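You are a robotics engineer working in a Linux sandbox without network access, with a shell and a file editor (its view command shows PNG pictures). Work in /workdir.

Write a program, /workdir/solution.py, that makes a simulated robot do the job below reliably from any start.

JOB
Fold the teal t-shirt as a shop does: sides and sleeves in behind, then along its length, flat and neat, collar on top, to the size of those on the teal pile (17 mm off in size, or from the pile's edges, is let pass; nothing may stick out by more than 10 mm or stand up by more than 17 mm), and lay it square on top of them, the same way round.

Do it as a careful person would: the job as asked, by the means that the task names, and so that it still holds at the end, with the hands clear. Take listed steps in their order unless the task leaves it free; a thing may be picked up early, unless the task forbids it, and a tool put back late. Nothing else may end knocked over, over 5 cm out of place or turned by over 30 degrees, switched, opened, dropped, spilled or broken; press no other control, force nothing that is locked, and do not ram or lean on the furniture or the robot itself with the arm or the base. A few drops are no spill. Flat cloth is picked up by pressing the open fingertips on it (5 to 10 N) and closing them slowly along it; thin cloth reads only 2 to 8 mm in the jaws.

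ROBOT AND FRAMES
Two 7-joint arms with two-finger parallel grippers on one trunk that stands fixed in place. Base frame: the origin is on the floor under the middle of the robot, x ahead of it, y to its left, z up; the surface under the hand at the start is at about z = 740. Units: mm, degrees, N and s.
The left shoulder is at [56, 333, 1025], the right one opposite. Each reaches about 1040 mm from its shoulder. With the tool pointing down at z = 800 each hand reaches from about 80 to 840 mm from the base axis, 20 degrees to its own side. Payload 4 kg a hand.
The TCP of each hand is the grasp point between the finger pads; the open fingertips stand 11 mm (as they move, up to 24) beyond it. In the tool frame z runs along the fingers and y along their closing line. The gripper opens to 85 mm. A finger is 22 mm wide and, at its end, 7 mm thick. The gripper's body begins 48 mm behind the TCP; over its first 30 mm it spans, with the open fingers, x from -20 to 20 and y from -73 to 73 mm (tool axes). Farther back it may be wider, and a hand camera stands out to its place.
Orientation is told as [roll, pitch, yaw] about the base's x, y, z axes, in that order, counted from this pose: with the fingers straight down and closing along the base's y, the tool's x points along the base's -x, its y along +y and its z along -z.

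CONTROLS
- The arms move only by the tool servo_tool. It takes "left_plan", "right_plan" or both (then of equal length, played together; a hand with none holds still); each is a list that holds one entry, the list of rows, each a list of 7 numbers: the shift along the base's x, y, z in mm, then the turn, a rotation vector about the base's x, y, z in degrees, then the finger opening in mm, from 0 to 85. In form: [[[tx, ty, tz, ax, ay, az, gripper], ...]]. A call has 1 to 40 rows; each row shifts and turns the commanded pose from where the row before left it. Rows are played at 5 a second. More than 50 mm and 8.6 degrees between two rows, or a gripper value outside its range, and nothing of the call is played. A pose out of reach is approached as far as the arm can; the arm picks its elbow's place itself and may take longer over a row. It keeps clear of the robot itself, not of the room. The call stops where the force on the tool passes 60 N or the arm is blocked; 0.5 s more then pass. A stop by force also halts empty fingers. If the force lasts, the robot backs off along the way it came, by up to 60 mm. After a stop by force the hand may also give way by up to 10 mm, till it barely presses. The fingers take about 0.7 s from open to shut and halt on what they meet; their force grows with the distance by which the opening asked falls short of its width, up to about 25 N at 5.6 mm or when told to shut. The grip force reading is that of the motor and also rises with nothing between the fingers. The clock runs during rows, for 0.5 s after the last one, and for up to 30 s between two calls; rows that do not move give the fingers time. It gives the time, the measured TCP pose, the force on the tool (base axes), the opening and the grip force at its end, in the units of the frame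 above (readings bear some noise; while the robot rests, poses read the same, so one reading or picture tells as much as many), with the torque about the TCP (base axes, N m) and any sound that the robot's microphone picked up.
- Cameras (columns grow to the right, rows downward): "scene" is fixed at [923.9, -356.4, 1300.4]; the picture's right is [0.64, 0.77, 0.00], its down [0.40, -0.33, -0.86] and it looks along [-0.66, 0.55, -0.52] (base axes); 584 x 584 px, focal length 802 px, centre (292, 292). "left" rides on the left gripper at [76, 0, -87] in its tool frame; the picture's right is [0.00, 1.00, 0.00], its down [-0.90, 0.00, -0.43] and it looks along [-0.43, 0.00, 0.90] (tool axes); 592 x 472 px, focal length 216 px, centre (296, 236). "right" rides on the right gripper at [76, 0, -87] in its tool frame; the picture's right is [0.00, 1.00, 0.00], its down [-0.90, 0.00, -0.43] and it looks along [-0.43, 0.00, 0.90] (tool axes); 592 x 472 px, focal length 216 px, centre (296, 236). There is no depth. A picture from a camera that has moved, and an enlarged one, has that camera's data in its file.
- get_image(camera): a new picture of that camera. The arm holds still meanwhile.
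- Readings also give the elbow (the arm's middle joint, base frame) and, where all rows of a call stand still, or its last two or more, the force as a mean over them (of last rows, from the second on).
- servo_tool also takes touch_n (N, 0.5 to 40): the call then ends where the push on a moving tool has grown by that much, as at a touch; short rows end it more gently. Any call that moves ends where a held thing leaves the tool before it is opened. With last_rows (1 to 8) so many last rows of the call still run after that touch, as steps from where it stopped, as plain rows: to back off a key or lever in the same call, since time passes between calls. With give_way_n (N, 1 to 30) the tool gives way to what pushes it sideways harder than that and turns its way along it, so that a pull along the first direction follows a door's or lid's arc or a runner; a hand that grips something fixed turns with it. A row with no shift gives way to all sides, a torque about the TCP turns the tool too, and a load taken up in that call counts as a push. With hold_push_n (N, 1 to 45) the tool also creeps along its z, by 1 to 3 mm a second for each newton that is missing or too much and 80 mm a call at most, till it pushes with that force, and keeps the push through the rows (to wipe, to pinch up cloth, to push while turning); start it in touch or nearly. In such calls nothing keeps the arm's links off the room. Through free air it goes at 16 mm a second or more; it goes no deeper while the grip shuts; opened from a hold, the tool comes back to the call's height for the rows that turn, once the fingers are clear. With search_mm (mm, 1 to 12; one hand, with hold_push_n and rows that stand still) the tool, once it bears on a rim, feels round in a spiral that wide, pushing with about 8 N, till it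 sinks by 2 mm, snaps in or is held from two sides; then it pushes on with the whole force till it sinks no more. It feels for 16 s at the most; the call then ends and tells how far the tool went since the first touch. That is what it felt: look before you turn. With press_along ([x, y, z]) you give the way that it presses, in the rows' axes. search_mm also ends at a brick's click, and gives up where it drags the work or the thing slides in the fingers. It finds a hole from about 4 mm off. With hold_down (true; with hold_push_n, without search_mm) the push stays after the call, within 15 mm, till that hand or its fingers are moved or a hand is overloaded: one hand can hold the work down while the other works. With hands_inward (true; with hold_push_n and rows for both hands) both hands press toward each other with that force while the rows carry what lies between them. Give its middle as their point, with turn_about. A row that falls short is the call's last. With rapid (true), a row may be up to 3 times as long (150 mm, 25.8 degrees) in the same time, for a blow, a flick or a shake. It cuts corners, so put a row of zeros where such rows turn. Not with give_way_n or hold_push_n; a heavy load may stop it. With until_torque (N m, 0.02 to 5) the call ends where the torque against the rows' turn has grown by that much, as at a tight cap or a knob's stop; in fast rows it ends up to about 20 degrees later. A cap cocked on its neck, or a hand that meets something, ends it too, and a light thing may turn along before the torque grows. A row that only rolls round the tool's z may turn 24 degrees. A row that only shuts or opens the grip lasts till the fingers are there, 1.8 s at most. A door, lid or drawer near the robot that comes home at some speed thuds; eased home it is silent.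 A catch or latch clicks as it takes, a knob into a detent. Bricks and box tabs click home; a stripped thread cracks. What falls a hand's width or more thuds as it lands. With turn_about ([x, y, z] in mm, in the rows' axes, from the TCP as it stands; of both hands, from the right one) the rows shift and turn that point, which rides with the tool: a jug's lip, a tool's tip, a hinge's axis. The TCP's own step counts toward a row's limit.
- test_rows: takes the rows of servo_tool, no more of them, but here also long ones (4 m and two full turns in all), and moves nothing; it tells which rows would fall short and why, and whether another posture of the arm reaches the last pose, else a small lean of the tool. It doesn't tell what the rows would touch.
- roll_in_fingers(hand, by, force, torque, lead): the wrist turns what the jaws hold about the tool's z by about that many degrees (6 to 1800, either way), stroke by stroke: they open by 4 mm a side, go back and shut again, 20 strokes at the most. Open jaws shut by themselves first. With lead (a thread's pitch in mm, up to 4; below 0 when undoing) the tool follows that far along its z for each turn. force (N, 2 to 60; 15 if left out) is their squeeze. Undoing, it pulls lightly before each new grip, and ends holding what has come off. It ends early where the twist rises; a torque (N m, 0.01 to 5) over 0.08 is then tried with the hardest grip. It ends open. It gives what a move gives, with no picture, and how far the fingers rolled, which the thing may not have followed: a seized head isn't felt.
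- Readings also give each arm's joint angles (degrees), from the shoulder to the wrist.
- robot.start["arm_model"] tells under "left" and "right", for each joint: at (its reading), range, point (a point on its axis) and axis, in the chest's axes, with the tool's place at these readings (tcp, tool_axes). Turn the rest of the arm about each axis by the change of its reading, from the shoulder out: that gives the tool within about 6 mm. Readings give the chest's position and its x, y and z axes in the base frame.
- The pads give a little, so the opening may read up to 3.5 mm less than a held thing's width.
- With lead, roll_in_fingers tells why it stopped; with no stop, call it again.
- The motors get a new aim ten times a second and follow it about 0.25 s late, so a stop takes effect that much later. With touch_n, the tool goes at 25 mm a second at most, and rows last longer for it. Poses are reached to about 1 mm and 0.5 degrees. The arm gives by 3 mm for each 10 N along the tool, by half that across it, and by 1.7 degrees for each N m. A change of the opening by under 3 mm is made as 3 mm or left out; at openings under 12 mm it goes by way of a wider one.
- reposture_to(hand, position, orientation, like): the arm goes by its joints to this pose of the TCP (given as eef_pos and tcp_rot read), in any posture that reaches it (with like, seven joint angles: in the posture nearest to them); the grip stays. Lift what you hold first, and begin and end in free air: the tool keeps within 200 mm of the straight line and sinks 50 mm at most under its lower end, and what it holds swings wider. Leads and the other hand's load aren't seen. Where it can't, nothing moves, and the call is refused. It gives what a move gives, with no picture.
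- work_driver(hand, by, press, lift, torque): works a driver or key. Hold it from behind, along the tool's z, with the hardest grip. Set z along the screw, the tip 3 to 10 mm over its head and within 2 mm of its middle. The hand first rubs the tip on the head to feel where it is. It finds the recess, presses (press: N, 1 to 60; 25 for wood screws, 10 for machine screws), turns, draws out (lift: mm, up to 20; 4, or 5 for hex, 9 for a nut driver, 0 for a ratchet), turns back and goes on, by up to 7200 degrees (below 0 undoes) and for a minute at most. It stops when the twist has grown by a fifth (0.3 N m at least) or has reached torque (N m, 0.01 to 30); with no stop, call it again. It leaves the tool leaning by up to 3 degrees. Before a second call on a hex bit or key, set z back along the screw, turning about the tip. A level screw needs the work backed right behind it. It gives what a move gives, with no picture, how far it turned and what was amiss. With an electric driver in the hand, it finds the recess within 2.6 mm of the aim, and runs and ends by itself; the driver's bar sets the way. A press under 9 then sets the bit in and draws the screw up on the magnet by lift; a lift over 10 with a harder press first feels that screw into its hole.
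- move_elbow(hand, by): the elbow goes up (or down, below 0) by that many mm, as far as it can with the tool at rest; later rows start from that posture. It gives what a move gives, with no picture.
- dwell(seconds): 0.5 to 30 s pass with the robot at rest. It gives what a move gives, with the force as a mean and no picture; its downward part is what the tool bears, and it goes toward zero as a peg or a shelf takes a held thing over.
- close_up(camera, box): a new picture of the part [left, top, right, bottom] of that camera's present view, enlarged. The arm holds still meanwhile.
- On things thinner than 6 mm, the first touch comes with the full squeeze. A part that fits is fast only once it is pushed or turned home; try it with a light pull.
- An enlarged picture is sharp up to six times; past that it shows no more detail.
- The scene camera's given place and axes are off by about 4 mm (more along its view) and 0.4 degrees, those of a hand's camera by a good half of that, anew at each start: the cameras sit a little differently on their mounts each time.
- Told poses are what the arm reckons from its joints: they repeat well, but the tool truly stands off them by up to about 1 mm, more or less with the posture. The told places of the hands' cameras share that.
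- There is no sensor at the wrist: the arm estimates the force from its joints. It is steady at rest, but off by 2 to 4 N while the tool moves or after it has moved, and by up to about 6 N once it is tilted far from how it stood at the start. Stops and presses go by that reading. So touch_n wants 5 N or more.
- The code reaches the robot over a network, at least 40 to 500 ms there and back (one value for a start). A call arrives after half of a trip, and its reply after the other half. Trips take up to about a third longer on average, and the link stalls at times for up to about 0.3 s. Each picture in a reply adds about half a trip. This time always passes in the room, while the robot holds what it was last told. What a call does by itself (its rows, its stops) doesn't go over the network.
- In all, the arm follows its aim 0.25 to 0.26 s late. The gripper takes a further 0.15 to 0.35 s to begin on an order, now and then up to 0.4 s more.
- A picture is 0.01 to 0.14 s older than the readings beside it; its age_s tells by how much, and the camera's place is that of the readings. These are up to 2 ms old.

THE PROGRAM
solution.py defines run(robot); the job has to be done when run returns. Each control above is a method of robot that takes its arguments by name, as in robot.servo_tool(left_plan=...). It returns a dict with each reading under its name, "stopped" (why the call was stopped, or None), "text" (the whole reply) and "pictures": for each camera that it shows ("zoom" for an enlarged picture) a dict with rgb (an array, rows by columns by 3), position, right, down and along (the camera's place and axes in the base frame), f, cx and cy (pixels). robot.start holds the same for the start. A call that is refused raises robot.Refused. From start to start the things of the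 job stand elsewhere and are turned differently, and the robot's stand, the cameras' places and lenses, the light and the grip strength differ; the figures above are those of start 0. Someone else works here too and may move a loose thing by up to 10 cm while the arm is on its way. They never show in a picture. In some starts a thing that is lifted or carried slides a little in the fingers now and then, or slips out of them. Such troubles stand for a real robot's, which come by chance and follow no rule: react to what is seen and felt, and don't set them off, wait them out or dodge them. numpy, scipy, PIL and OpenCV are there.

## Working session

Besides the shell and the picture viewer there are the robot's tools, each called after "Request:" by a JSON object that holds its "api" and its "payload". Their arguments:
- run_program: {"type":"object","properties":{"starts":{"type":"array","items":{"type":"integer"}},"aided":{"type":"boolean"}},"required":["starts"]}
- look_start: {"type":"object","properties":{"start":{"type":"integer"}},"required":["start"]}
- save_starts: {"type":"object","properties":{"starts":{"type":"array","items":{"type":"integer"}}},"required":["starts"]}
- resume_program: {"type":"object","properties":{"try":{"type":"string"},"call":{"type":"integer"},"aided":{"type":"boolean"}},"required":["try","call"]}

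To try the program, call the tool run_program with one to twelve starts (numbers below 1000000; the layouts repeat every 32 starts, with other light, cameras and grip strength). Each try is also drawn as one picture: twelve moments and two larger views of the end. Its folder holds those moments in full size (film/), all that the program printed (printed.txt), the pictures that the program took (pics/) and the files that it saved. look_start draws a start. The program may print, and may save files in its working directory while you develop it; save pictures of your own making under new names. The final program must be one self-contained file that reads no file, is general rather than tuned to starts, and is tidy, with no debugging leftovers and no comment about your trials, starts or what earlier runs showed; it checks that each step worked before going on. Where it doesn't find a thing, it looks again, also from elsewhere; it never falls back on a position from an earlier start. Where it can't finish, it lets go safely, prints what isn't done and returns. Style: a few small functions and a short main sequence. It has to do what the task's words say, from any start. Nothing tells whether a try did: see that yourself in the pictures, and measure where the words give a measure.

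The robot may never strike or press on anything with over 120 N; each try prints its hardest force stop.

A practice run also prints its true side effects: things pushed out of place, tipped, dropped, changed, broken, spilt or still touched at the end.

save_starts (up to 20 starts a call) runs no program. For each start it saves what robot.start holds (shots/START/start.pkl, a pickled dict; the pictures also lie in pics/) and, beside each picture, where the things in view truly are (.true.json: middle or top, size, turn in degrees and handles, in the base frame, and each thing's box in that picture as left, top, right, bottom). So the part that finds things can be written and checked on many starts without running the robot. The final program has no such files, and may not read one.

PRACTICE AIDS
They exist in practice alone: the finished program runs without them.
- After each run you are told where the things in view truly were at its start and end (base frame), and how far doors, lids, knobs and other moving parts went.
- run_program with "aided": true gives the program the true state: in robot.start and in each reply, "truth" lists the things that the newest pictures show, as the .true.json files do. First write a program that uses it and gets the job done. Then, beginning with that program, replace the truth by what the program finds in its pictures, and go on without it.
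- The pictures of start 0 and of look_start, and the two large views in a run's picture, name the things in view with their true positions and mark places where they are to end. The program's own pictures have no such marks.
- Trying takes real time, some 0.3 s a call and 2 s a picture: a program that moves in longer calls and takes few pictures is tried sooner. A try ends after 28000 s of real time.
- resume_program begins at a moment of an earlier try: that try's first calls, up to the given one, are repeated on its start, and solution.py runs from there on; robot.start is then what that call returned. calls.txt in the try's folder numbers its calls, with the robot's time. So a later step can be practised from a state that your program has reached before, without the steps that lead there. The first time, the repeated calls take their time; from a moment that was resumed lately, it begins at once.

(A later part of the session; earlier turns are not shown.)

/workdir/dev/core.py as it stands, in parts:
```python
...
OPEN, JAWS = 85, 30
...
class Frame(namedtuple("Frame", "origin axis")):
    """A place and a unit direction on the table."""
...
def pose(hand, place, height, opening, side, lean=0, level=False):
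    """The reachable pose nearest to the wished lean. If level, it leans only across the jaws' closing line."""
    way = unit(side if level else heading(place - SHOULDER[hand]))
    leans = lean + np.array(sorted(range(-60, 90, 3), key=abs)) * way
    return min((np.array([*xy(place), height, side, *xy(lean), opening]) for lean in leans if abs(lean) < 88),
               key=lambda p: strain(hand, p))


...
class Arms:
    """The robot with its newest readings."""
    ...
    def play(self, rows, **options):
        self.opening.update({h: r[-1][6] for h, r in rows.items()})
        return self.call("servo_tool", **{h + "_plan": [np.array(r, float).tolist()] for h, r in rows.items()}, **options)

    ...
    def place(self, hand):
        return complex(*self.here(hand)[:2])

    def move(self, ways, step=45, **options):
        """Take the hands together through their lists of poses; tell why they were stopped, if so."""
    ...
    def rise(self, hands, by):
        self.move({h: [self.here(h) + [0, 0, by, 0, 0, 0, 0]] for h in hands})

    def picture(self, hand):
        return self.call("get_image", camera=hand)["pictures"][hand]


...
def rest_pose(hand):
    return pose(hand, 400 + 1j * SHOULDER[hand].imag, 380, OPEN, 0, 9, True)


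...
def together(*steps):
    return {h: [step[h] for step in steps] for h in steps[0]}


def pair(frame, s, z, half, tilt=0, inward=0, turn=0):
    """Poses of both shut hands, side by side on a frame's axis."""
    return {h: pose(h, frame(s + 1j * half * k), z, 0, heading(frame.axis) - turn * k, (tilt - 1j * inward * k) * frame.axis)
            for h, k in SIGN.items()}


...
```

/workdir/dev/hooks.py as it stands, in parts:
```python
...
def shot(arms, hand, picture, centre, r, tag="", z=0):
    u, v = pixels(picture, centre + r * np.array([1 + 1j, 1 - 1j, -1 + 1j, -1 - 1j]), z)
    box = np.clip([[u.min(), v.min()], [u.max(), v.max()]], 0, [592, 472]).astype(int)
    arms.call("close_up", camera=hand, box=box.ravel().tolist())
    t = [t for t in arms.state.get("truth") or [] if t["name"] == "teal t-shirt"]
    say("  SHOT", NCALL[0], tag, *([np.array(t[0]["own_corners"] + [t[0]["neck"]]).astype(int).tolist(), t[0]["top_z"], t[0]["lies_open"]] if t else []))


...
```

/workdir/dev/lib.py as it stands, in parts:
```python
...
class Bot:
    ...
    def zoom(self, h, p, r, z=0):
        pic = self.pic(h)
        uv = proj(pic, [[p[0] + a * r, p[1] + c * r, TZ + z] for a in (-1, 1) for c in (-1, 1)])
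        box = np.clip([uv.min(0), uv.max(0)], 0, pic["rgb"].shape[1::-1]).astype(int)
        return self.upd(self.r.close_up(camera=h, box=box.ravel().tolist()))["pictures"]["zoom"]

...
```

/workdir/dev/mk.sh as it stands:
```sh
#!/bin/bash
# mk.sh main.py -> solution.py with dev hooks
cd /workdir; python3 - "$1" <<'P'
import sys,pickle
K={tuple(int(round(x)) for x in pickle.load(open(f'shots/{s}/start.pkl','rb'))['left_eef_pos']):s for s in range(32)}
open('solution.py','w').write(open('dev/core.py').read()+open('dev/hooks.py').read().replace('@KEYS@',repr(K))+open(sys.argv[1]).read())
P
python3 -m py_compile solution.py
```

Request:
{"api": "run_program", "payload": {"starts": [2,4,9,13,15,16,19,22,24,25,26,28], "aided": true}}

```text
start 2: the program ran to its end; ended at 183 s after 74 calls; force stops 0; side effects: none; picture: runs/014_start2/film.png
truly, at the start (base frame, mm): teal t-shirt middle [536.0, 100.0, 764.0], its own corners (two of the hem, then the upper outer ends) [[535.0, 131.0, 741.0], [519.0, 111.0, 741.0], [550.0, 48.0, 741.0], [460.0, 131.0, 747.0]], the middle of its top edge [596.0, 89.0, 750.0], 23% lying open; folded teal t-shirt middle [489.0, -298.0, 792.0], turned -80.0 degrees; folded teal t-shirt middle [495.0, -287.0, 771.0], turned -79.0 degrees; folded teal t-shirt middle [491.0, -294.0, 750.0], turned -81.0 degrees
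truly, at the end (base frame, mm): teal t-shirt middle [359.0, -286.0, 789.0], its own corners (two of the hem, then the upper outer ends) [[297.0, -242.0, 784.0], [401.0, -444.0, 750.0], [347.0, -317.0, 768.0], [371.0, -214.0, 825.0]], the middle of its top edge [282.0, -272.0, 764.0], 25% lying open; folded teal t-shirt middle [489.0, -298.0, 792.0], turned -80.0 degrees; folded teal t-shirt middle [495.0, -287.0, 771.0], turned -79.0 degrees; folded teal t-shirt middle [491.0, -294.0, 750.0], turned -81.0 degrees

start 4: the program ran to its end; ended at 176 s after 74 calls; force stops 0; side effects: none; picture: runs/014_start4/film.png
truly, at the start (base frame, mm): teal t-shirt middle [407.0, 77.0, 764.0], its own corners (two of the hem, then the upper outer ends) [[395.0, 106.0, 741.0], [386.0, 82.0, 741.0], [436.0, 32.0, 741.0], [324.0, 82.0, 747.0]], the middle of its top edge [467.0, 86.0, 750.0], 24% lying open; folded teal t-shirt middle [464.0, -221.0, 792.0], turned -67.0 degrees; folded teal t-shirt middle [467.0, -219.0, 771.0], turned -65.0 degrees; folded teal t-shirt middle [465.0, -224.0, 750.0], turned -68.0 degrees
truly, at the end (base frame, mm): teal t-shirt middle [349.0, -256.0, 776.0], its own corners (two of the hem, then the upper outer ends) [[360.0, -105.0, 742.0], [410.0, -161.0, 819.0], [396.0, -438.0, 743.0], [227.0, -129.0, 751.0]], the middle of its top edge [386.0, -247.0, 818.0], 33% lying open; folded teal t-shirt middle [464.0, -221.0, 792.0], turned -67.0 degrees; folded teal t-shirt middle [467.0, -219.0, 771.0], turned -65.0 degrees; folded teal t-shirt middle [465.0, -224.0, 750.0], turned -68.0 degrees

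start 9: the program ran to its end; ended at 133 s after 50 calls; force stops 0; side effects: none; picture: runs/014_start9/film.png
truly, at the start (base frame, mm): teal t-shirt middle [480.0, 50.0, 764.0], its own corners (two of the hem, then the upper outer ends) [[476.0, 80.0, 741.0], [462.0, 59.0, 741.0], [499.0, -1.0, 741.0], [401.0, 73.0, 747.0]], the middle of its top edge [541.0, 44.0, 750.0], 23% lying open; folded teal t-shirt middle [544.0, -399.0, 792.0], turned -85.0 degrees; folded teal t-shirt middle [551.0, -389.0, 771.0], turned -83.0 degrees; folded teal t-shirt middle [547.0, -398.0, 750.0], turned -86.0 degrees
truly, at the end (base frame, mm): teal t-shirt middle [535.0, -19.0, 750.0], its own corners (two of the hem, then the upper outer ends) [[747.0, -26.0, 756.0], [746.0, -39.0, 755.0], [500.0, -52.0, 760.0], [456.0, -1.0, 767.0]], the middle of its top edge [341.0, -17.0, 742.0], 45% lying open; folded teal t-shirt middle [544.0, -399.0, 792.0], turned -85.0 degrees; folded teal t-shirt middle [551.0, -389.0, 771.0], turned -83.0 degrees; folded teal t-shirt middle [547.0, -398.0, 750.0], turned -86.0 degrees
EXC Trouble('the grips are too close together')

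start 13: the program ran to its end; ended at 206 s after 78 calls; force stops 0; side effects: none; picture: runs/014_start13/film.png
truly, at the start (base frame, mm): teal t-shirt middle [537.0, -34.0, 764.0], its own corners (two of the hem, then the upper outer ends) [[531.0, -4.0, 741.0], [518.0, -26.0, 741.0], [559.0, -84.0, 741.0], [457.0, -15.0, 747.0]], the middle of its top edge [598.0, -36.0, 750.0], 23% lying open; folded teal t-shirt middle [498.0, -289.0, 792.0], turned -89.0 degrees; folded teal t-shirt middle [505.0, -283.0, 771.0], turned -88.0 degrees; folded teal t-shirt middle [498.0, -291.0, 750.0], turned -91.0 degrees
truly, at the end (base frame, mm): teal t-shirt middle [406.0, -218.0, 789.0], its own corners (two of the hem, then the upper outer ends) [[409.0, -163.0, 745.0], [477.0, -168.0, 744.0], [390.0, -382.0, 802.0], [417.0, -105.0, 758.0]], the middle of its top edge [468.0, -273.0, 806.0], 25% lying open; folded teal t-shirt middle [498.0, -289.0, 792.0], turned -89.0 degrees; folded teal t-shirt middle [505.0, -283.0, 771.0], turned -88.0 degrees; folded teal t-shirt middle [498.0, -291.0, 750.0], turned -91.0 degrees

start 15: the program ran to its end; ended at 200 s after 74 calls; force stops 0; side effects: none; picture: runs/014_start15/film.png
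truly, at the start (base frame, mm): teal t-shirt middle [556.0, 79.0, 764.0], its own corners (two of the hem, then the upper outer ends) [[561.0, 109.0, 741.0], [541.0, 93.0, 741.0], [557.0, 24.0, 741.0], [488.0, 126.0, 747.0]], the middle of its top edge [611.0, 54.0, 750.0], 23% lying open; folded teal t-shirt middle [575.0, -151.0, 792.0], turned -104.0 degrees; folded teal t-shirt middle [581.0, -153.0, 771.0], turned -103.0 degrees; folded teal t-shirt middle [574.0, -156.0, 750.0], turned -106.0 degrees
truly, at the end (base frame, mm): teal t-shirt middle [558.0, -127.0, 827.0], its own corners (two of the hem, then the upper outer ends) [[644.0, -126.0, 821.0], [643.0, -234.0, 813.0], [499.0, -131.0, 839.0], [602.0, -98.0, 819.0]], the middle of its top edge [605.0, -164.0, 821.0], 24% lying open; folded teal t-shirt middle [575.0, -151.0, 792.0], turned -104.0 degrees; folded teal t-shirt middle [581.0, -153.0, 771.0], turned -103.0 degrees; folded teal t-shirt middle [574.0, -156.0, 750.0], turned -106.0 degrees

start 16: the program ran to its end; ended at 171 s after 74 calls; force stops 0; side effects: none; picture: runs/014_start16/film.png
truly, at the start (base frame, mm): teal t-shirt middle [523.0, 24.0, 764.0], its own corners (two of the hem, then the upper outer ends) [[504.0, 48.0, 741.0], [502.0, 23.0, 741.0], [564.0, -12.0, 741.0], [442.0, 5.0, 747.0]], the middle of its top edge [578.0, 49.0, 750.0], 24% lying open; folded teal t-shirt middle [491.0, -246.0, 792.0], turned -61.0 degrees; folded teal t-shirt middle [492.0, -244.0, 771.0], turned -60.0 degrees; folded teal t-shirt middle [491.0, -252.0, 750.0], turned -63.0 degrees
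truly, at the end (base frame, mm): teal t-shirt middle [442.0, -232.0, 800.0], its own corners (two of the hem, then the upper outer ends) [[419.0, -135.0, 758.0], [433.0, -151.0, 769.0], [548.0, -362.0, 743.0], [404.0, -171.0, 791.0]], the middle of its top edge [573.0, -181.0, 804.0], 38% lying open; folded teal t-shirt middle [491.0, -246.0, 792.0], turned -61.0 degrees; folded teal t-shirt middle [492.0, -244.0, 771.0], turned -60.0 degrees; folded teal t-shirt middle [491.0, -252.0, 750.0], turned -63.0 degrees

start 19: the program ran to its end; ended at 185 s after 74 calls; force stops 0; side effects: none; picture: runs/014_start19/film.png
truly, at the start (base frame, mm): teal t-shirt middle [655.0, 86.0, 764.0], its own corners (two of the hem, then the upper outer ends) [[660.0, 116.0, 741.0], [640.0, 100.0, 741.0], [656.0, 31.0, 741.0], [588.0, 133.0, 747.0]], the middle of its top edge [710.0, 61.0, 750.0], 23% lying open; folded teal t-shirt middle [683.0, -206.0, 792.0], turned -77.0 degrees; folded teal t-shirt middle [689.0, -196.0, 771.0], turned -76.0 degrees; folded teal t-shirt middle [685.0, -203.0, 750.0], turned -79.0 degrees
truly, at the end (base frame, mm): teal t-shirt middle [536.0, -176.0, 768.0], its own corners (two of the hem, then the upper outer ends) [[504.0, -189.0, 763.0], [535.0, -308.0, 743.0], [515.0, -178.0, 760.0], [590.0, -101.0, 754.0]], the middle of its top edge [515.0, -82.0, 742.0], 25% lying open; folded teal t-shirt middle [683.0, -206.0, 792.0], turned -77.0 degrees; folded teal t-shirt middle [689.0, -196.0, 771.0], turned -76.0 degrees; folded teal t-shirt middle [685.0, -203.0, 750.0], turned -79.0 degrees

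start 22: the program ran to its end; ended at 137 s after 50 calls; force stops 0; side effects: none; picture: runs/014_start22/film.png
truly, at the start (base frame, mm): teal t-shirt middle [482.0, -40.0, 764.0], its own corners (two of the hem, then the upper outer ends) [[470.0, -11.0, 741.0], [461.0, -35.0, 741.0], [511.0, -85.0, 741.0], [399.0, -35.0, 747.0]], the middle of its top edge [542.0, -32.0, 750.0], 23% lying open; folded teal t-shirt middle [618.0, -333.0, 792.0], turned -94.0 degrees; folded teal t-shirt middle [624.0, -331.0, 771.0], turned -93.0 degrees; folded teal t-shirt middle [618.0, -338.0, 750.0], turned -96.0 degrees
truly, at the end (base frame, mm): teal t-shirt middle [549.0, -4.0, 749.0], its own corners (two of the hem, then the upper outer ends) [[763.0, -18.0, 756.0], [761.0, -51.0, 759.0], [445.0, -26.0, 751.0], [521.0, 34.0, 759.0]], the middle of its top edge [354.0, 18.0, 742.0], 45% lying open; folded teal t-shirt middle [618.0, -333.0, 792.0], turned -94.0 degrees; folded teal t-shirt middle [624.0, -331.0, 771.0], turned -93.0 degrees; folded teal t-shirt middle [618.0, -338.0, 750.0], turned -96.0 degrees
EXC Trouble('the grips are too close together')

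start 24: the program ran to its end; ended at 131 s after 50 calls; force stops 0; side effects: none; picture: runs/014_start24/film.png
truly, at the start (base frame, mm): teal t-shirt middle [592.0, 35.0, 764.0], its own corners (two of the hem, then the upper outer ends) [[588.0, 65.0, 741.0], [574.0, 44.0, 741.0], [610.0, -17.0, 741.0], [514.0, 60.0, 747.0]], the middle of its top edge [652.0, 28.0, 750.0], 23% lying open; folded teal t-shirt middle [548.0, -321.0, 792.0], turned -109.0 degrees; folded teal t-shirt middle [553.0, -320.0, 771.0], turned -108.0 degrees; folded teal t-shirt middle [546.0, -323.0, 750.0], turned -110.0 degrees
truly, at the end (base frame, mm): teal t-shirt middle [546.0, 35.0, 750.0], its own corners (two of the hem, then the upper outer ends) [[764.0, 36.0, 753.0], [752.0, 0.0, 761.0], [440.0, 12.0, 756.0], [463.0, 39.0, 752.0]], the middle of its top edge [350.0, 51.0, 742.0], 42% lying open; folded teal t-shirt middle [548.0, -321.0, 792.0], turned -109.0 degrees; folded teal t-shirt middle [553.0, -320.0, 771.0], turned -108.0 degrees; folded teal t-shirt middle [546.0, -323.0, 750.0], turned -110.0 degrees
EXC Trouble('the grips are too close together')

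start 25: the program ran to its end; ended at 127 s after 50 calls; force stops 0; side effects: none; picture: runs/014_start25/film.png
truly, at the start (base frame, mm): teal t-shirt middle [492.0, 0.0, 764.0], its own corners (two of the hem, then the upper outer ends) [[482.0, 29.0, 741.0], [472.0, 5.0, 741.0], [521.0, -46.0, 741.0], [410.0, 6.0, 747.0]], the middle of its top edge [553.0, 8.0, 750.0], 23% lying open; folded teal t-shirt middle [574.0, -372.0, 792.0], turned -114.0 degrees; folded teal t-shirt middle [579.0, -367.0, 771.0], turned -113.0 degrees; folded teal t-shirt middle [571.0, -369.0, 750.0], turned -116.0 degrees
truly, at the end (base frame, mm): teal t-shirt middle [505.0, -1.0, 750.0], its own corners (two of the hem, then the upper outer ends) [[732.0, 9.0, 748.0], [727.0, -55.0, 752.0], [387.0, -49.0, 757.0], [415.0, 24.0, 752.0]], the middle of its top edge [312.0, 24.0, 742.0], 45% lying open; folded teal t-shirt middle [574.0, -372.0, 792.0], turned -114.0 degrees; folded teal t-shirt middle [579.0, -367.0, 771.0], turned -113.0 degrees; folded teal t-shirt middle [571.0, -369.0, 750.0], turned -116.0 degrees
EXC Trouble('the grips are too close together')

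start 26: the program ran to its end; ended at 193 s after 74 calls; force stops 0; side effects: none; picture: runs/014_start26/film.png
truly, at the start (base frame, mm): teal t-shirt middle [626.0, 41.0, 764.0], its own corners (two of the hem, then the upper outer ends) [[629.0, 71.0, 741.0], [610.0, 54.0, 741.0], [631.0, -13.0, 741.0], [555.0, 83.0, 747.0]], the middle of its top edge [683.0, 20.0, 750.0], 24% lying open; folded teal t-shirt middle [719.0, -265.0, 792.0], turned -67.0 degrees; folded teal t-shirt middle [722.0, -262.0, 771.0], turned -66.0 degrees; folded teal t-shirt middle [720.0, -268.0, 750.0], turned -69.0 degrees
truly, at the end (base frame, mm): teal t-shirt middle [633.0, -229.0, 791.0], its own corners (two of the hem, then the upper outer ends) [[763.0, -163.0, 820.0], [824.0, -305.0, 818.0], [559.0, -271.0, 755.0], [585.0, -184.0, 756.0]], the middle of its top edge [525.0, -131.0, 742.0], 40% lying open; folded teal t-shirt middle [719.0, -265.0, 792.0], turned -67.0 degrees; folded teal t-shirt middle [722.0, -262.0, 771.0], turned -66.0 degrees; folded teal t-shirt middle [720.0, -268.0, 750.0], turned -69.0 degrees

start 28: the program ran to its end; ended at 142 s after 50 calls; force stops 0; side effects: none; picture: runs/014_start28/film.png
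truly, at the start (base frame, mm): teal t-shirt middle [559.0, 70.0, 764.0], its own corners (two of the hem, then the upper outer ends) [[546.0, 97.0, 741.0], [539.0, 73.0, 741.0], [592.0, 26.0, 741.0], [477.0, 69.0, 747.0]], the middle of its top edge [618.0, 82.0, 750.0], 23% lying open; folded teal t-shirt middle [609.0, -181.0, 792.0], turned -123.0 degrees; folded teal t-shirt middle [614.0, -176.0, 771.0], turned -122.0 degrees; folded teal t-shirt middle [606.0, -179.0, 750.0], turned -125.0 degrees
truly, at the end (base frame, mm): teal t-shirt middle [606.0, 173.0, 750.0], its own corners (two of the hem, then the upper outer ends) [[827.0, 158.0, 757.0], [822.0, 133.0, 759.0], [514.0, 130.0, 754.0], [512.0, 201.0, 749.0]], the middle of its top edge [409.0, 200.0, 742.0], 43% lying open; folded teal t-shirt middle [609.0, -181.0, 792.0], turned -123.0 degrees; folded teal t-shirt middle [614.0, -176.0, 771.0], turned -122.0 degrees
EXC Trouble('the grips are too close together')
```

```bash
cd /workdir; python3 dev/w.py 014_start2,014_start4,014_start9,014_start15,014_start19,014_start26 250 1:; grep -h -E "^(side|widths|shirt)" runs/014_start{2,9}/log.txt
```

```text
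shirt 334,55 -0.6
side 1 416,143 121,178
side -1 426,-126 117,-173
widths 91/-85 85/-81 83/-76 82/-74 82/-82 76/-89 4.5 435.2
shirt 332,-21 0.3
side 1 424,141 112,180
side -1 427,-136 165,-190
widths 92/-80 87/-84 82/-71 81/-69 76/-74 68/-76 3.9 435.9
```

View /tmp/o.jpg

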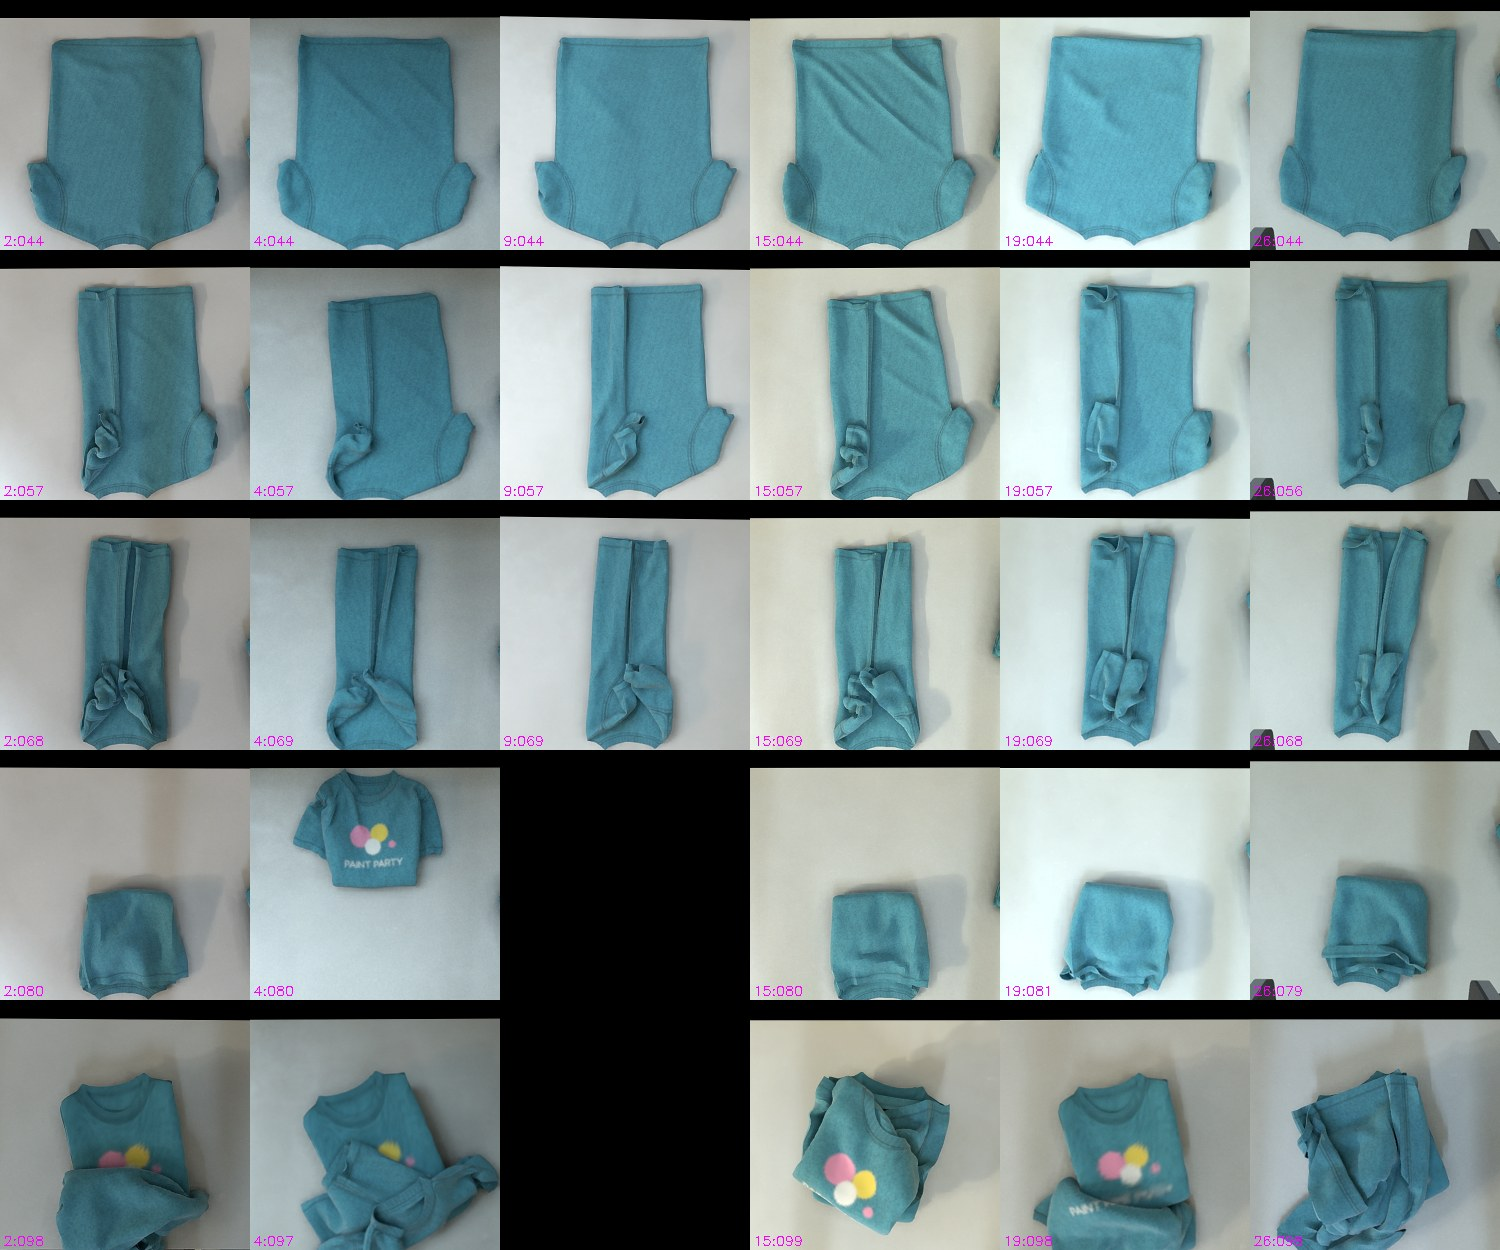

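```bash
cd /workdir; for s in 2 15 19 26; do echo "== $s $(head -1 runs/014_start$s/log.txt)"; grep -h -E "SHOT.*(side2|length)" runs/014_start$s/log.txt | cut -c1-170; sed -n '/^packet/,$p' runs/014_start$s/log.txt | grep -v -E "^pile|SHOT" | sed -E 's/ e[-0-9]+//g' | cut -c1-150 | sed -n '1p;4,10p'; done; P=1 W=8 python3 dev/w.py 014_start2,014_start15,014_start19,014_start26 190
```

```text
== 2 {'plan': 'X', 'lean': 5, 'yaw': 2, 'cuff': 0}
  SHOT 50 side2 face False [[758, 60, 749], [747, 19, 755], [464, 34, 760], [467, 112, 765], [345, 54, 742]] 790.0 0.5
  SHOT 59 length face False [[366, 119, 751], [380, -49, 744], [463, 34, 760], [464, 114, 762], [345, 54, 742]] 793.0 0.3
packet -33.8 186.1 -125.1 93.9
63[165|1190] L 376,136,1,-155,t5 F1,1,5 g48.8/1 R 374,-56,2,154,t5 F1,-1,4 g48.4/1 
64[167|1218] L 378,132,4,-156,t6 F5,-5,7 g4.8/25 R 375,-53,3,155,t5 F1,2,7 g3.5/25 
65[168|1228] L 376,134,13,-156,t5 F2,-3,-1 g4.4/25 R 373,-54,10,155,t5 F1,3,-1 g3.5/25 
half 95.8
68[175|1295] L 346,-226,278,-66,t26 F2,-2,-1 g4.4/25 R 384,-414,277,89,t26 F-0,5,-0 g3.3/25 
70[176|1309] L 355,-224,234,-63,t38 F1,-2,-3 g4.4/25 R 390,-410,234,86,t38 F-2,2,-0 g3.3/25 STOP stopped in row 4 (right hand): the arm was blocked; t
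71[178|1323] L 349,-223,247,-63,t39 F-0,-1,2 g38.5/0 R 386,-407,241,87,t39 F-1,-0,1 g38.5/0 STOP stopped in row 6 (right hand): the arm was blocked (f
== 15 {'plan': 'X', 'lean': 25, 'yaw': 2, 'cuff': 0}
  SHOT 50 side2 face False [[700, 194, 755], [721, 168, 758], [445, 174, 756], [387, 253, 765], [302, 183, 742]] 796.0 0.5
  SHOT 59 length face False [[346, 231, 750], [335, 113, 758], [445, 177, 756], [389, 250, 758], [302, 183, 742]] 784.0 0.3
packet -58.5 166.5 -112.6 85.4
63[176|1104] L 350,271,6,-153,t25 F-1,-1,1 g48.1/0 R 356,103,4,157,t25 F-0,-1,2 g48.3/0 
64[180|1152] L 351,269,6,-153,t26 F1,-2,6 g4.8/35 R 357,106,-0,157,t25 F0,2,6 g2.7/35 
65[181|1163] L 350,269,17,-153,t25 F1,-2,1 g4.4/35 R 357,104,9,157,t25 F0,0,-0 g2.3/34 
half 83.9
68[188|1226] L 470,-41,277,-90,t26 F-1,-2,0 g4.0/35 R 433,-204,277,65,t26 F0,1,0 g2.7/35 
70[193|1270] L 642,-83,72,-13,t38 F-1,-4,2 g4.0/35 R 606,-243,71,-12,t38 F0,3,-0 g2.7/35 
71[196|1289] L 639,-61,181,-13,t38 F1,-1,-1 g38.0/0 R 593,-262,182,-13,t38 F-0,-1,1 g37.6/0 
== 19 {'plan': 'X', 'lean': 5, 'yaw': 0, 'cuff': 0}
  SHOT 50 side2 face False [[843, 159, 775], [870, 95, 754], [542, 116, 757], [545, 204, 756], [458, 176, 743]] 788.0 0.5
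  SHOT 59 length face False [[488, 277, 759], [476, 93, 752], [546, 117, 751], [545, 205, 754], [458, 176, 744]] 785.0 0.3
packet -42.0 175.9 -114.7 101.2
63[164|1119] L 496,250,12,-159,t5 F1,-1,2 g48.4/0 R 485,76,0,151,t6 F1,1,7 g48.4/1 
64[168|1161] L 497,247,3,-160,t5 F0,-4,6 g7.1/15 R 486,78,3,151,t6 F3,5,6 g4.3/26 
65[168|1173] L 496,249,11,-160,t5 F0,-4,-1 g7.1/16 R 483,75,8,151,t5 F0,2,-2 g4.1/27 
half 87.7
68[176|1261] L 545,-133,276,-64,t26 F2,-0,2 g6.4/14 R 581,-289,280,93,t25 F1,0,-2 g4.1/27 STOP stopped in row 28 (right hand): the arm was blocked (up
70[178|1289] L 543,-137,270,-64,t27 F-0,-0,3 g6.4/13 R 582,-290,275,92,t27 F0,1,-2 g4.1/27 STOP stopped in row 2 (right hand): the arm was blocked (up
71[181|1310] L 534,-124,380,-64,t27 F0,0,2 g38.4/0 R 579,-306,385,92,t27 F-0,-1,-2 g37.9/0 
== 26 {'plan': 'X', 'lean': 25, 'yaw': 0, 'cuff': 0}
  SHOT 50 side2 face False [[859, 97, 758], [863, 25, 761], [569, 57, 752], [536, 116, 754], [448, 118, 742]] 780.0 0.5
  SHOT 59 length face False [[480, 186, 751], [467, 9, 745], [567, 56, 751], [537, 116, 753], [449, 120, 742]] 788.0 0.3
packet -40.4 184.3 -115.7 96.1
63[171|1102] L 486,180,-2,-158,t25 F-1,4,7 g48.6/1 R 478,9,-0,152,t25 F1,-0,2 g48.3/0 
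64[174|1134] L 488,177,2,-158,t25 F0,-1,7 g3.8/29 R 479,11,-0,152,t25 F2,-0,6 g2.4/30 
65[175|1142] L 487,178,11,-158,t25 F2,-0,-1 g3.5/29 R 478,10,8,152,t25 F2,2,-0 g2.4/29 
half 85.6
68[182|1195] L 570,-238,276,-54,t26 F-1,0,-2 g3.5/29 R 639,-394,277,101,t26 F1,1,-0 g2.4/29 
70[186|1235] L 749,-160,72,24,t38 F-1,-3,-1 g3.5/28 R 818,-316,72,24,t44 F2,2,2 g2.4/29 
71[188|1253] L 733,-145,182,24,t38 F-0,0,-3 g37.4/0 R 806,-338,181,24,t44 F1,1,-1 g38.5/0 
```

View /tmp/o.jpg

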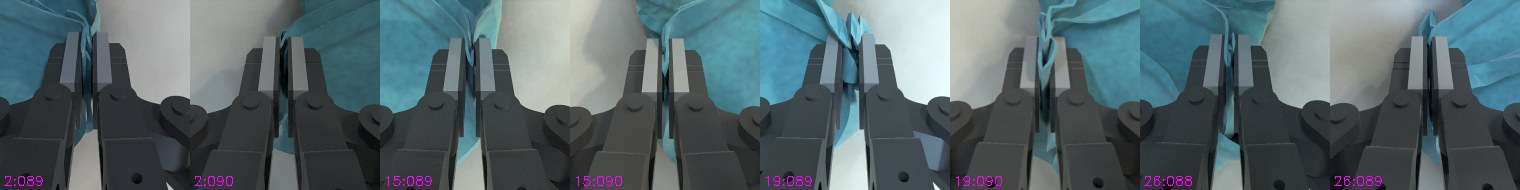

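```bash
cd /workdir; grep -H -E "STOP" runs/014_*/log.txt | grep -v "force on the tool changed" | cut -c10-230; grep -E "^(68|70) " runs/014_start2/calls.txt runs/014_start19/calls.txt; python3 - <<'P'
import cv2,numpy as np,glob
ims=[cv2.imread(glob.glob(f'runs/014_start{s}/pics/*scene.png')[-1]) for s in (2,19,15)]
cv2.imwrite('/tmp/o.jpg',np.hstack([cv2.resize(i,(440,440)) for i in ims]))
P
grep -H -E "^widths" runs/014_*/log.txt | cut -c10-; grep -H -E "SHOT.*side2" runs/014_*/log.txt | awk '{print $1,$(NF-1)}' | cut -c10- | tr '\n' ' '
```

```text
start13/log.txt:15[47|355] L 535,230,451,-19,t25 F0,-3,-1 g3.1/6 e345 R 529,-123,450,18,t25 F1,4,-2 g3.9/37 e-293 STOP stopped in row 18 (right hand): the force on the tool change
start13/log.txt:72[196|1378] L 399,-162,277,1,t26 F-1,0,-1 g6.4/12 e206 R 404,-322,278,3,t25 F-0,2,-1 g3.1/37 e-624 STOP stopped in row 24 (right hand): the arm was blocked (upper a
start13/log.txt:74[199|1395] L 394,-171,270,1,t28 F-0,-0,0 g6.4/12 e206 R 399,-330,270,3,t27 F-1,1,-1 g3.1/37 e-622 STOP stopped in row 2 (right hand): the arm was blocked (upper ar
start15/log.txt:15[48|349] L 531,370,450,-18,t26 F1,-3,0 g3.6/13 e375 R 529,21,449,18,t26 F0,2,1 g4.0/35 e-245 STOP stopped in row 17 (right hand): the force on the tool change
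start16/log.txt:15[44|389] L 566,281,450,-19,t26 F-5,1,1 g4.1/11 e353 R 559,-43,450,17,t25 F0,1,-1 g3.6/45 e-263 STOP stopped in row 15 (right hand): the force on the tool change
start16/log.txt:27[70|628] L 566,276,450,-1,t25 F-3,-3,0 g2.4/44 e353 R 560,-36,450,-1,t25 F0,2,-4 g2.0/45 e-220 STOP stopped in row 12 (right hand): the force on the tool change
start16/log.txt:64[154|1105] L 737,188,6,-0,t27 F-1,2,2 g3.6/45 e290 R 737,12,0,-1,t28 F-1,1,2 g2.0/45 e-157 STOP stopped in row 1 (right hand): the held thing left the tool;
start19/log.txt:68[176|1261] L 545,-133,276,-64,t26 F2,-0,2 g6.4/14 e227 R 581,-289,280,93,t25 F1,0,-2 g4.1/27 e-528 STOP stopped in row 28 (right hand): the arm was blocked (upper a
start19/log.txt:70[178|1289] L 543,-137,270,-64,t27 F-0,-0,3 g6.4/13 e232 R 582,-290,275,92,t27 F0,1,-2 g4.1/27 e-527 STOP stopped in row 2 (right hand): the arm was blocked (upper ar
start2/log.txt:70[176|1309] L 355,-224,234,-63,t38 F1,-2,-3 g4.4/25 e190 R 390,-410,234,86,t38 F-2,2,-0 g3.3/25 e-490 STOP stopped in row 4 (right hand): the arm was blocked; the comm
start2/log.txt:71[178|1323] L 349,-223,247,-63,t39 F-0,-1,2 g38.5/0 e198 R 386,-407,241,87,t39 F-1,-0,1 g38.5/0 e-490 STOP stopped in row 6 (right hand): the arm was blocked (forearm 
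start25/log.txt:15[45|334] L 531,173,449,-18,t25 F3,-1,2 g3.2/4 e340 R 530,-174,450,18,t25 F-2,1,-1 g4.8/21 e-329 STOP stopped in row 17 (right hand): the force on the tool change
start26/log.txt:15[48|368] L 662,264,450,-18,t25 F-0,-2,-0 g3.8/8 e366 R 663,-81,452,18,t28 F0,2,-0 g4.9/29 e-259 STOP stopped in row 17 (right hand): the force on the tool change
start4/log.txt:70[171|1276] L 302,-165,253,25,t34 F-1,-3,-2 g3.2/32 e225 R 396,-373,256,25,t33 F-0,1,-0 g3.2/31 e-342 STOP stopped in row 3 (right hand): the arm was blocked (forearm 
start4/log.txt:71[172|1294] L 298,-163,267,25,t34 F-2,-2,2 g38.0/0 e240 R 396,-372,261,25,t34 F0,1,-1 g38.4/0 e-342 STOP stopped in row 6 (right hand): the arm was blocked; the comm
start9/log.txt:15[46|374] L 565,166,451,-19,t26 F1,-4,-0 g3.2/22 e342 R 559,-186,450,17,t26 F0,2,0 g4.0/23 e-328 STOP stopped in row 18 (right hand): the force on the tool change
runs/014_start2/calls.txt:68 174.8 s servo_tool
runs/014_start2/calls.txt:70 176.4 s servo_tool
runs/014_start19/calls.txt:68 176.1 s servo_tool
runs/014_start19/calls.txt:70 178.2 s servo_tool
start13/log.txt:widths 68/-94 65/-90 64/-88 67/-86 67/-90 62/-97 -14.6 411.0
start15/log.txt:widths 79/-92 70/-87 69/-83 71/-84 68/-85 66/-87 -5.5 423.8
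start16/log.txt:widths 83/-95 84/-89 81/-76 82/-73 80/-75 74/-83 4.0 436.7
start19/log.txt:widths 63/-80 63/-83 64/-85 65/-91 70/-93 70/-98 2.4 436.9
start2/log.txt:widths 91/-85 85/-81 83/-76 82/-74 82/-82 76/-89 4.5 435.2
start22/log.txt:widths 76/-61 76/-66 73/-68 72/-80 68/-91 66/-94 15.1 440.9
start24/log.txt:widths 79/-47 75/-57 69/-61 67/-74 64/-81 59/-85 12.9 439.2
start25/log.txt:widths 72/-59 71/-68 68/-73 71/-81 70/-87 75/-92 6.9 438.3
start26/log.txt:widths 71/-65 71/-67 73/-72 73/-80 72/-89 73/-95 1.7 436.7
start28/log.txt:widths 67/-68 64/-72 62/-75 59/-84 58/-89 54/-93 10.6 442.2
start4/log.txt:widths 93/-88 85/-83 74/-79 76/-82 76/-83 73/-89 -9.1 418.8
start9/log.txt:widths 92/-80 87/-84 82/-71 81/-69 76/-74 68/-76 3.9 435.9
start13/log.txt: 793.0 start15/log.txt: 796.0 start16/log.txt: 799.0 start19/log.txt: 788.0 start2/log.txt: 790.0 start22/log.txt: 786.0 start24/log.txt: 787.0 start25/log.txt: 791.0 start26/log.txt: 780.0 start28/log.txt: 794.0 start4/log.txt: 786.0 start9/log.txt: 792.0 
```

View /tmp/o.jpg

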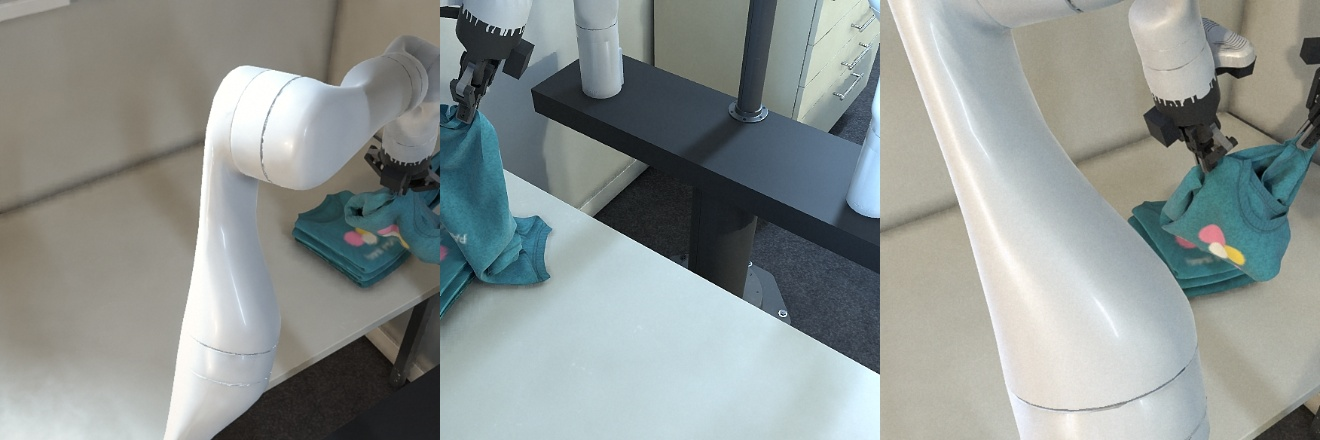

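```bash
cd /workdir; sed -n '5p;22,32p' runs/014_start2/log.txt | cut -c1-130; cat > dev/r1.py <<'P'


def main(robot):
    arms = Arms(robot)
    work = Frame(327+52j, 1)
    half = abs(arms.place("left") - arms.place("right")) / 2 - 5
    arms.picture("scene")
    for s, z, inward in ((-20, 460, 10), (15, 395, 10), (80, 320, 10), (130, 270, 12), (180, 220, 15), (260, 140, 20)):
        arms.move(together(pair(work, s, z, half, 15, inward)))
        arms.picture("scene")
P
dev/mk.sh dev/r1.py
```

```text
pile 488,-295 11.3 1.0
24[65|595] L 660,169,6,-0,t11 F2,-2,-1 g2.4/25 e317 R 663,-106,5,-0,t11 F-0,2,-1 g3.3/25 e-185 
25[67|617] L 660,170,307,-0,t11 F1,-0,1 g2.4/24 e320 R 663,-107,306,-0,t11 F-1,2,-1 g3.3/25 e-218 
26[69|629] L 567,175,450,-0,t25 F2,2,-2 g2.4/25 e340 R 567,-70,450,0,t25 F0,0,-2 g3.3/25 e-248 
27[71|640] L 568,193,449,-0,t25 F2,-1,0 g2.4/25 e344 R 567,-88,450,0,t25 F0,2,0 g3.3/25 e-257 STOP stopped in row 6 (left hand): t
28[77|686] L 752,188,5,0,t33 F-1,-0,-1 g2.4/25 e419 R 754,-85,5,-0,t33 F-1,2,-1 g3.3/25 e-284 
29[79|701] L 743,206,115,0,t33 F1,-0,-2 g30.4/0 e419 R 745,-101,115,-0,t33 F-1,-0,-1 g29.9/0 e-287 
30[83|705] L 493,51,429,0,t9 F1,1,-2 g85.1/0 e246 R 400,-333,380,0,t9 F-0,1,-0 g85.1/0 e-342 
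  SHOT 32 lay2 face False [[754, 184, 742], [762, -89, 742], [457, -119, 741], [463, 217, 741], [344, 50, 742]] 773.0 0.9
shirt 334,55 -0.6
side 1 416,143 121,178
33[88|719] L 750,194,25,-1,t11 F1,1,0 g36.1/0 e302 R 456,232,24,55,t22 F-1,-0,0 g36.3/0 e-67 
```

Request:
{"api": "resume_program", "payload": {"try": "014_start2", "call": 27}}

```text
start 2: the program ran to its end; ended at 80 s after 13 calls; force stops 0; side effects: party tee is still touched; picture: runs/015_start2/film.png
truly, at the start (base frame, mm): teal t-shirt middle [536.0, 100.0, 764.0], its own corners (two of the hem, then the upper outer ends) [[535.0, 131.0, 741.0], [519.0, 111.0, 741.0], [550.0, 48.0, 741.0], [460.0, 131.0, 747.0]], the middle of its top edge [596.0, 89.0, 750.0], 23% lying open; folded teal t-shirt middle [489.0, -298.0, 792.0], turned -80.0 degrees; folded teal t-shirt middle [495.0, -287.0, 771.0], turned -79.0 degrees; folded teal t-shirt middle [491.0, -294.0, 750.0], turned -81.0 degrees
truly, at the end (base frame, mm): teal t-shirt middle [474.0, 51.0, 772.0], its own corners (two of the hem, then the upper outer ends) [[589.0, 189.0, 883.0], [595.0, -84.0, 884.0], [393.0, -101.0, 741.0], [408.0, 213.0, 741.0]], the middle of its top edge [306.0, 51.0, 742.0], 66% lying open; folded teal t-shirt middle [489.0, -298.0, 792.0], turned -80.0 degrees; folded teal t-shirt middle [495.0, -287.0, 771.0], turned -79.0 degrees; folded teal t-shirt middle [491.0, -294.0, 750.0], turned -81.0 degrees
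```

```bash
cd /workdir; python3 - <<'P'
import cv2,numpy as np,glob
fs=sorted(glob.glob('runs/015_start2/pics/*scene.png'))[-7:]
ims=[cv2.imread(f)[60:584,60:460] for f in fs]
ims.append(np.zeros_like(ims[0]))
ims=[cv2.resize((255*(i/255.)**.7).astype('uint8'),None,fx=.8,fy=.8,interpolation=cv2.INTER_AREA) for i in ims]
cv2.imwrite('/tmp/o.jpg',np.vstack([np.hstack(ims[:4]),np.hstack(ims[4:])]))
P
```

```text
(no output)
```

View /tmp/o.jpg

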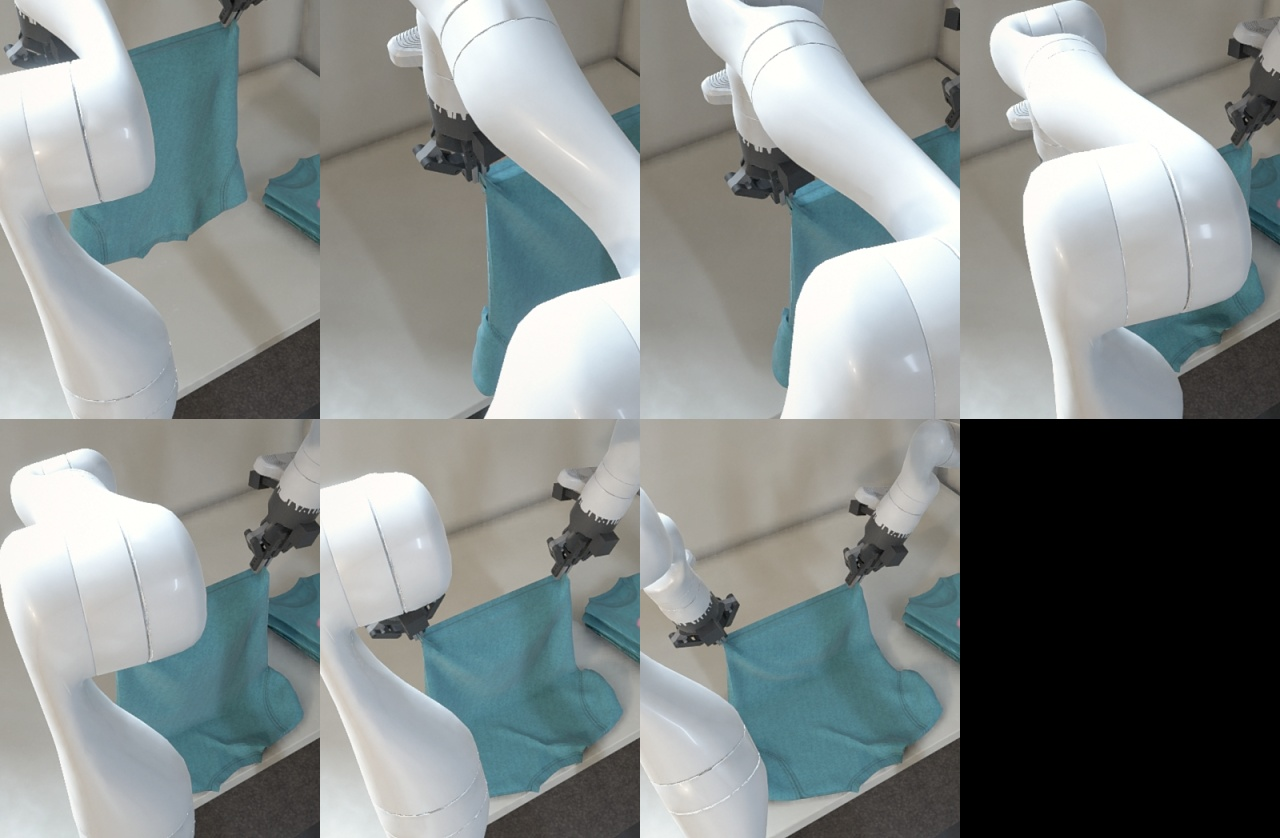

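```bash
cd /workdir; cat > dev/r1.py <<'P'


def main(robot):
    arms = Arms(robot)
    work = Frame(327+52j, 1)
    def view(tag):
        arms.move({"right": [rest_pose("right")], "left": [pose("left", 480+330j, 200, OPEN, -90, -45j)]})
        pic = arms.picture("left")
        shot(arms, "left", pic, 440+50j, 150, tag)
    view("before")
    # press along the hem fold and on the bulge
    for places, force in (({"left": 470+100j}, 12), ({"left": 470+20j}, 12), ({"left": 535+100j}, 20), ({"left": 535+10j}, 20)):
        arms.move({h: [pose(h, p, z, 40, 0) for z in (120, 40)] for h, p in places.items()})
        arms.play({h: [[0, 0, -9, 0, 0, 0, 40]] * 3 + [[.02, 0, 0, 0, 0, 0, 40]] * 7 for h in places}, hold_push_n=force, press_along=[0, 0, -1])
        arms.rise(list(places), 100)
    view("after")
P
dev/mk.sh dev/r1.py; grep -B3 "SHOT.*length" runs/014_start2/log.txt | cut -c1-150
```

```text
55[146|1139] L 376,116,14,-155,t30 F2,-1,0 g2.4/25 e455 R 374,-22,14,154,t30 F-0,0,1 g2.9/25 e-346 
56[148|1155] L 376,134,124,-155,t30 F0,0,-3 g30.4/0 e501 R 375,-40,124,154,t30 F-0,0,-1 g29.9/0 e-367 
57[153|1160] L 493,52,430,-0,t9 F1,2,-1 g85.1/0 e259 R 400,-332,379,-0,t9 F1,0,-2 g85.1/0 e-332 
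  SHOT 59 length face False [[366, 119, 751], [380, -49, 744], [463, 34, 760], [464, 114, 762], [345, 54, 742]] 793.0 0.3
```

Request:
{"api": "resume_program", "payload": {"try": "014_start2", "call": 59, "aided": true}}

```text
start 2: the program ran to its end; ended at 187 s after 18 calls; force stops 0; side effects: none; picture: runs/016_start2/film.png
truly, at the start (base frame, mm): teal t-shirt middle [536.0, 100.0, 764.0], its own corners (two of the hem, then the upper outer ends) [[535.0, 131.0, 741.0], [519.0, 111.0, 741.0], [550.0, 48.0, 741.0], [460.0, 131.0, 747.0]], the middle of its top edge [596.0, 89.0, 750.0], 23% lying open; folded teal t-shirt middle [489.0, -298.0, 792.0], turned -80.0 degrees; folded teal t-shirt middle [495.0, -287.0, 771.0], turned -79.0 degrees; folded teal t-shirt middle [491.0, -294.0, 750.0], turned -81.0 degrees
truly, at the end (base frame, mm): teal t-shirt middle [462.0, 48.0, 752.0], its own corners (two of the hem, then the upper outer ends) [[371.0, 123.0, 755.0], [385.0, -52.0, 742.0], [463.0, 32.0, 755.0], [466.0, 111.0, 758.0]], the middle of its top edge [345.0, 56.0, 742.0], 30% lying open; folded teal t-shirt middle [489.0, -298.0, 792.0], turned -80.0 degrees; folded teal t-shirt middle [495.0, -287.0, 771.0], turned -79.0 degrees; folded teal t-shirt middle [491.0, -294.0, 750.0], turned -81.0 degrees
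```

```bash
cd /workdir; cut -c1-140 runs/016_start2/log.txt; python3 - <<'P'
import cv2,numpy as np,glob
fs=sorted(glob.glob('runs/016_start2/pics/*zoom.png'))[-2:]
ims=[cv2.imread(f) for f in fs]
print([i.shape for i in ims])
cv2.imwrite('/tmp/o.jpg',np.hstack([cv2.resize((255*(i/255.)**.7).astype('uint8'),(560,440)) for i in ims]))
P
```

```text
1[157|415] L 480,330,201,-90,t45 F0,-1,-2 g85.1/0 e677 R 400,-334,380,0,t9 F1,-0,-0 g85.1/0 e-332 
  SHOT 3 before [[366, 119, 751], [380, -49, 744], [463, 34, 760], [464, 114, 762], [345, 54, 742]] 793.0 0.3
4[161|423] L 470,100,40,-0,t0 F2,1,-1 g39.6/0 e223 
5[164|449] L 471,97,7,-0,t1 F1,-1,12 g42.0/3 e214 
6[165|460] L 470,100,94,-0,t0 F1,1,-2 g40.0/0 e237 STOP stopped in row 3 (left hand): the held thing left the tool; 
7[167|466] L 470,20,39,-0,t0 F2,0,0 g40.0/0 e175 
8[170|492] L 471,20,8,-0,t0 F1,3,12 g41.1/2 e164 
9[171|502] L 469,20,102,-0,t0 F3,2,-2 g40.0/0 e192 
10[174|512] L 535,100,41,0,t0 F2,0,-0 g40.0/0 e221 
11[176|539] L 537,97,6,-0,t1 F-2,0,20 g41.6/4 e215 
12[177|549] L 535,99,93,0,t0 F1,0,-1 g39.2/0 e232 STOP stopped in row 3 (left hand): the held thing left the tool; 
13[179|553] L 535,9,40,0,t0 F2,-0,1 g39.2/0 e167 
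14[181|582] L 536,6,5,-0,t1 F-1,1,20 g42.0/6 e160 
15[183|592] L 535,10,91,-0,t0 F0,1,-1 g39.2/0 e177 STOP stopped in row 3 (left hand): the held thing left the tool; 
16[187|596] L 480,330,200,-90,t45 F2,-0,-1 g84.7/0 e668 R 400,-333,380,0,t9 F-0,-1,-0 g85.1/0 e-332 
  SHOT 18 after [[371, 123, 755], [385, -52, 742], [463, 32, 755], [466, 111, 758], [345, 56, 742]] 778.0 0.3
[(472, 592, 3), (472, 592, 3)]
```

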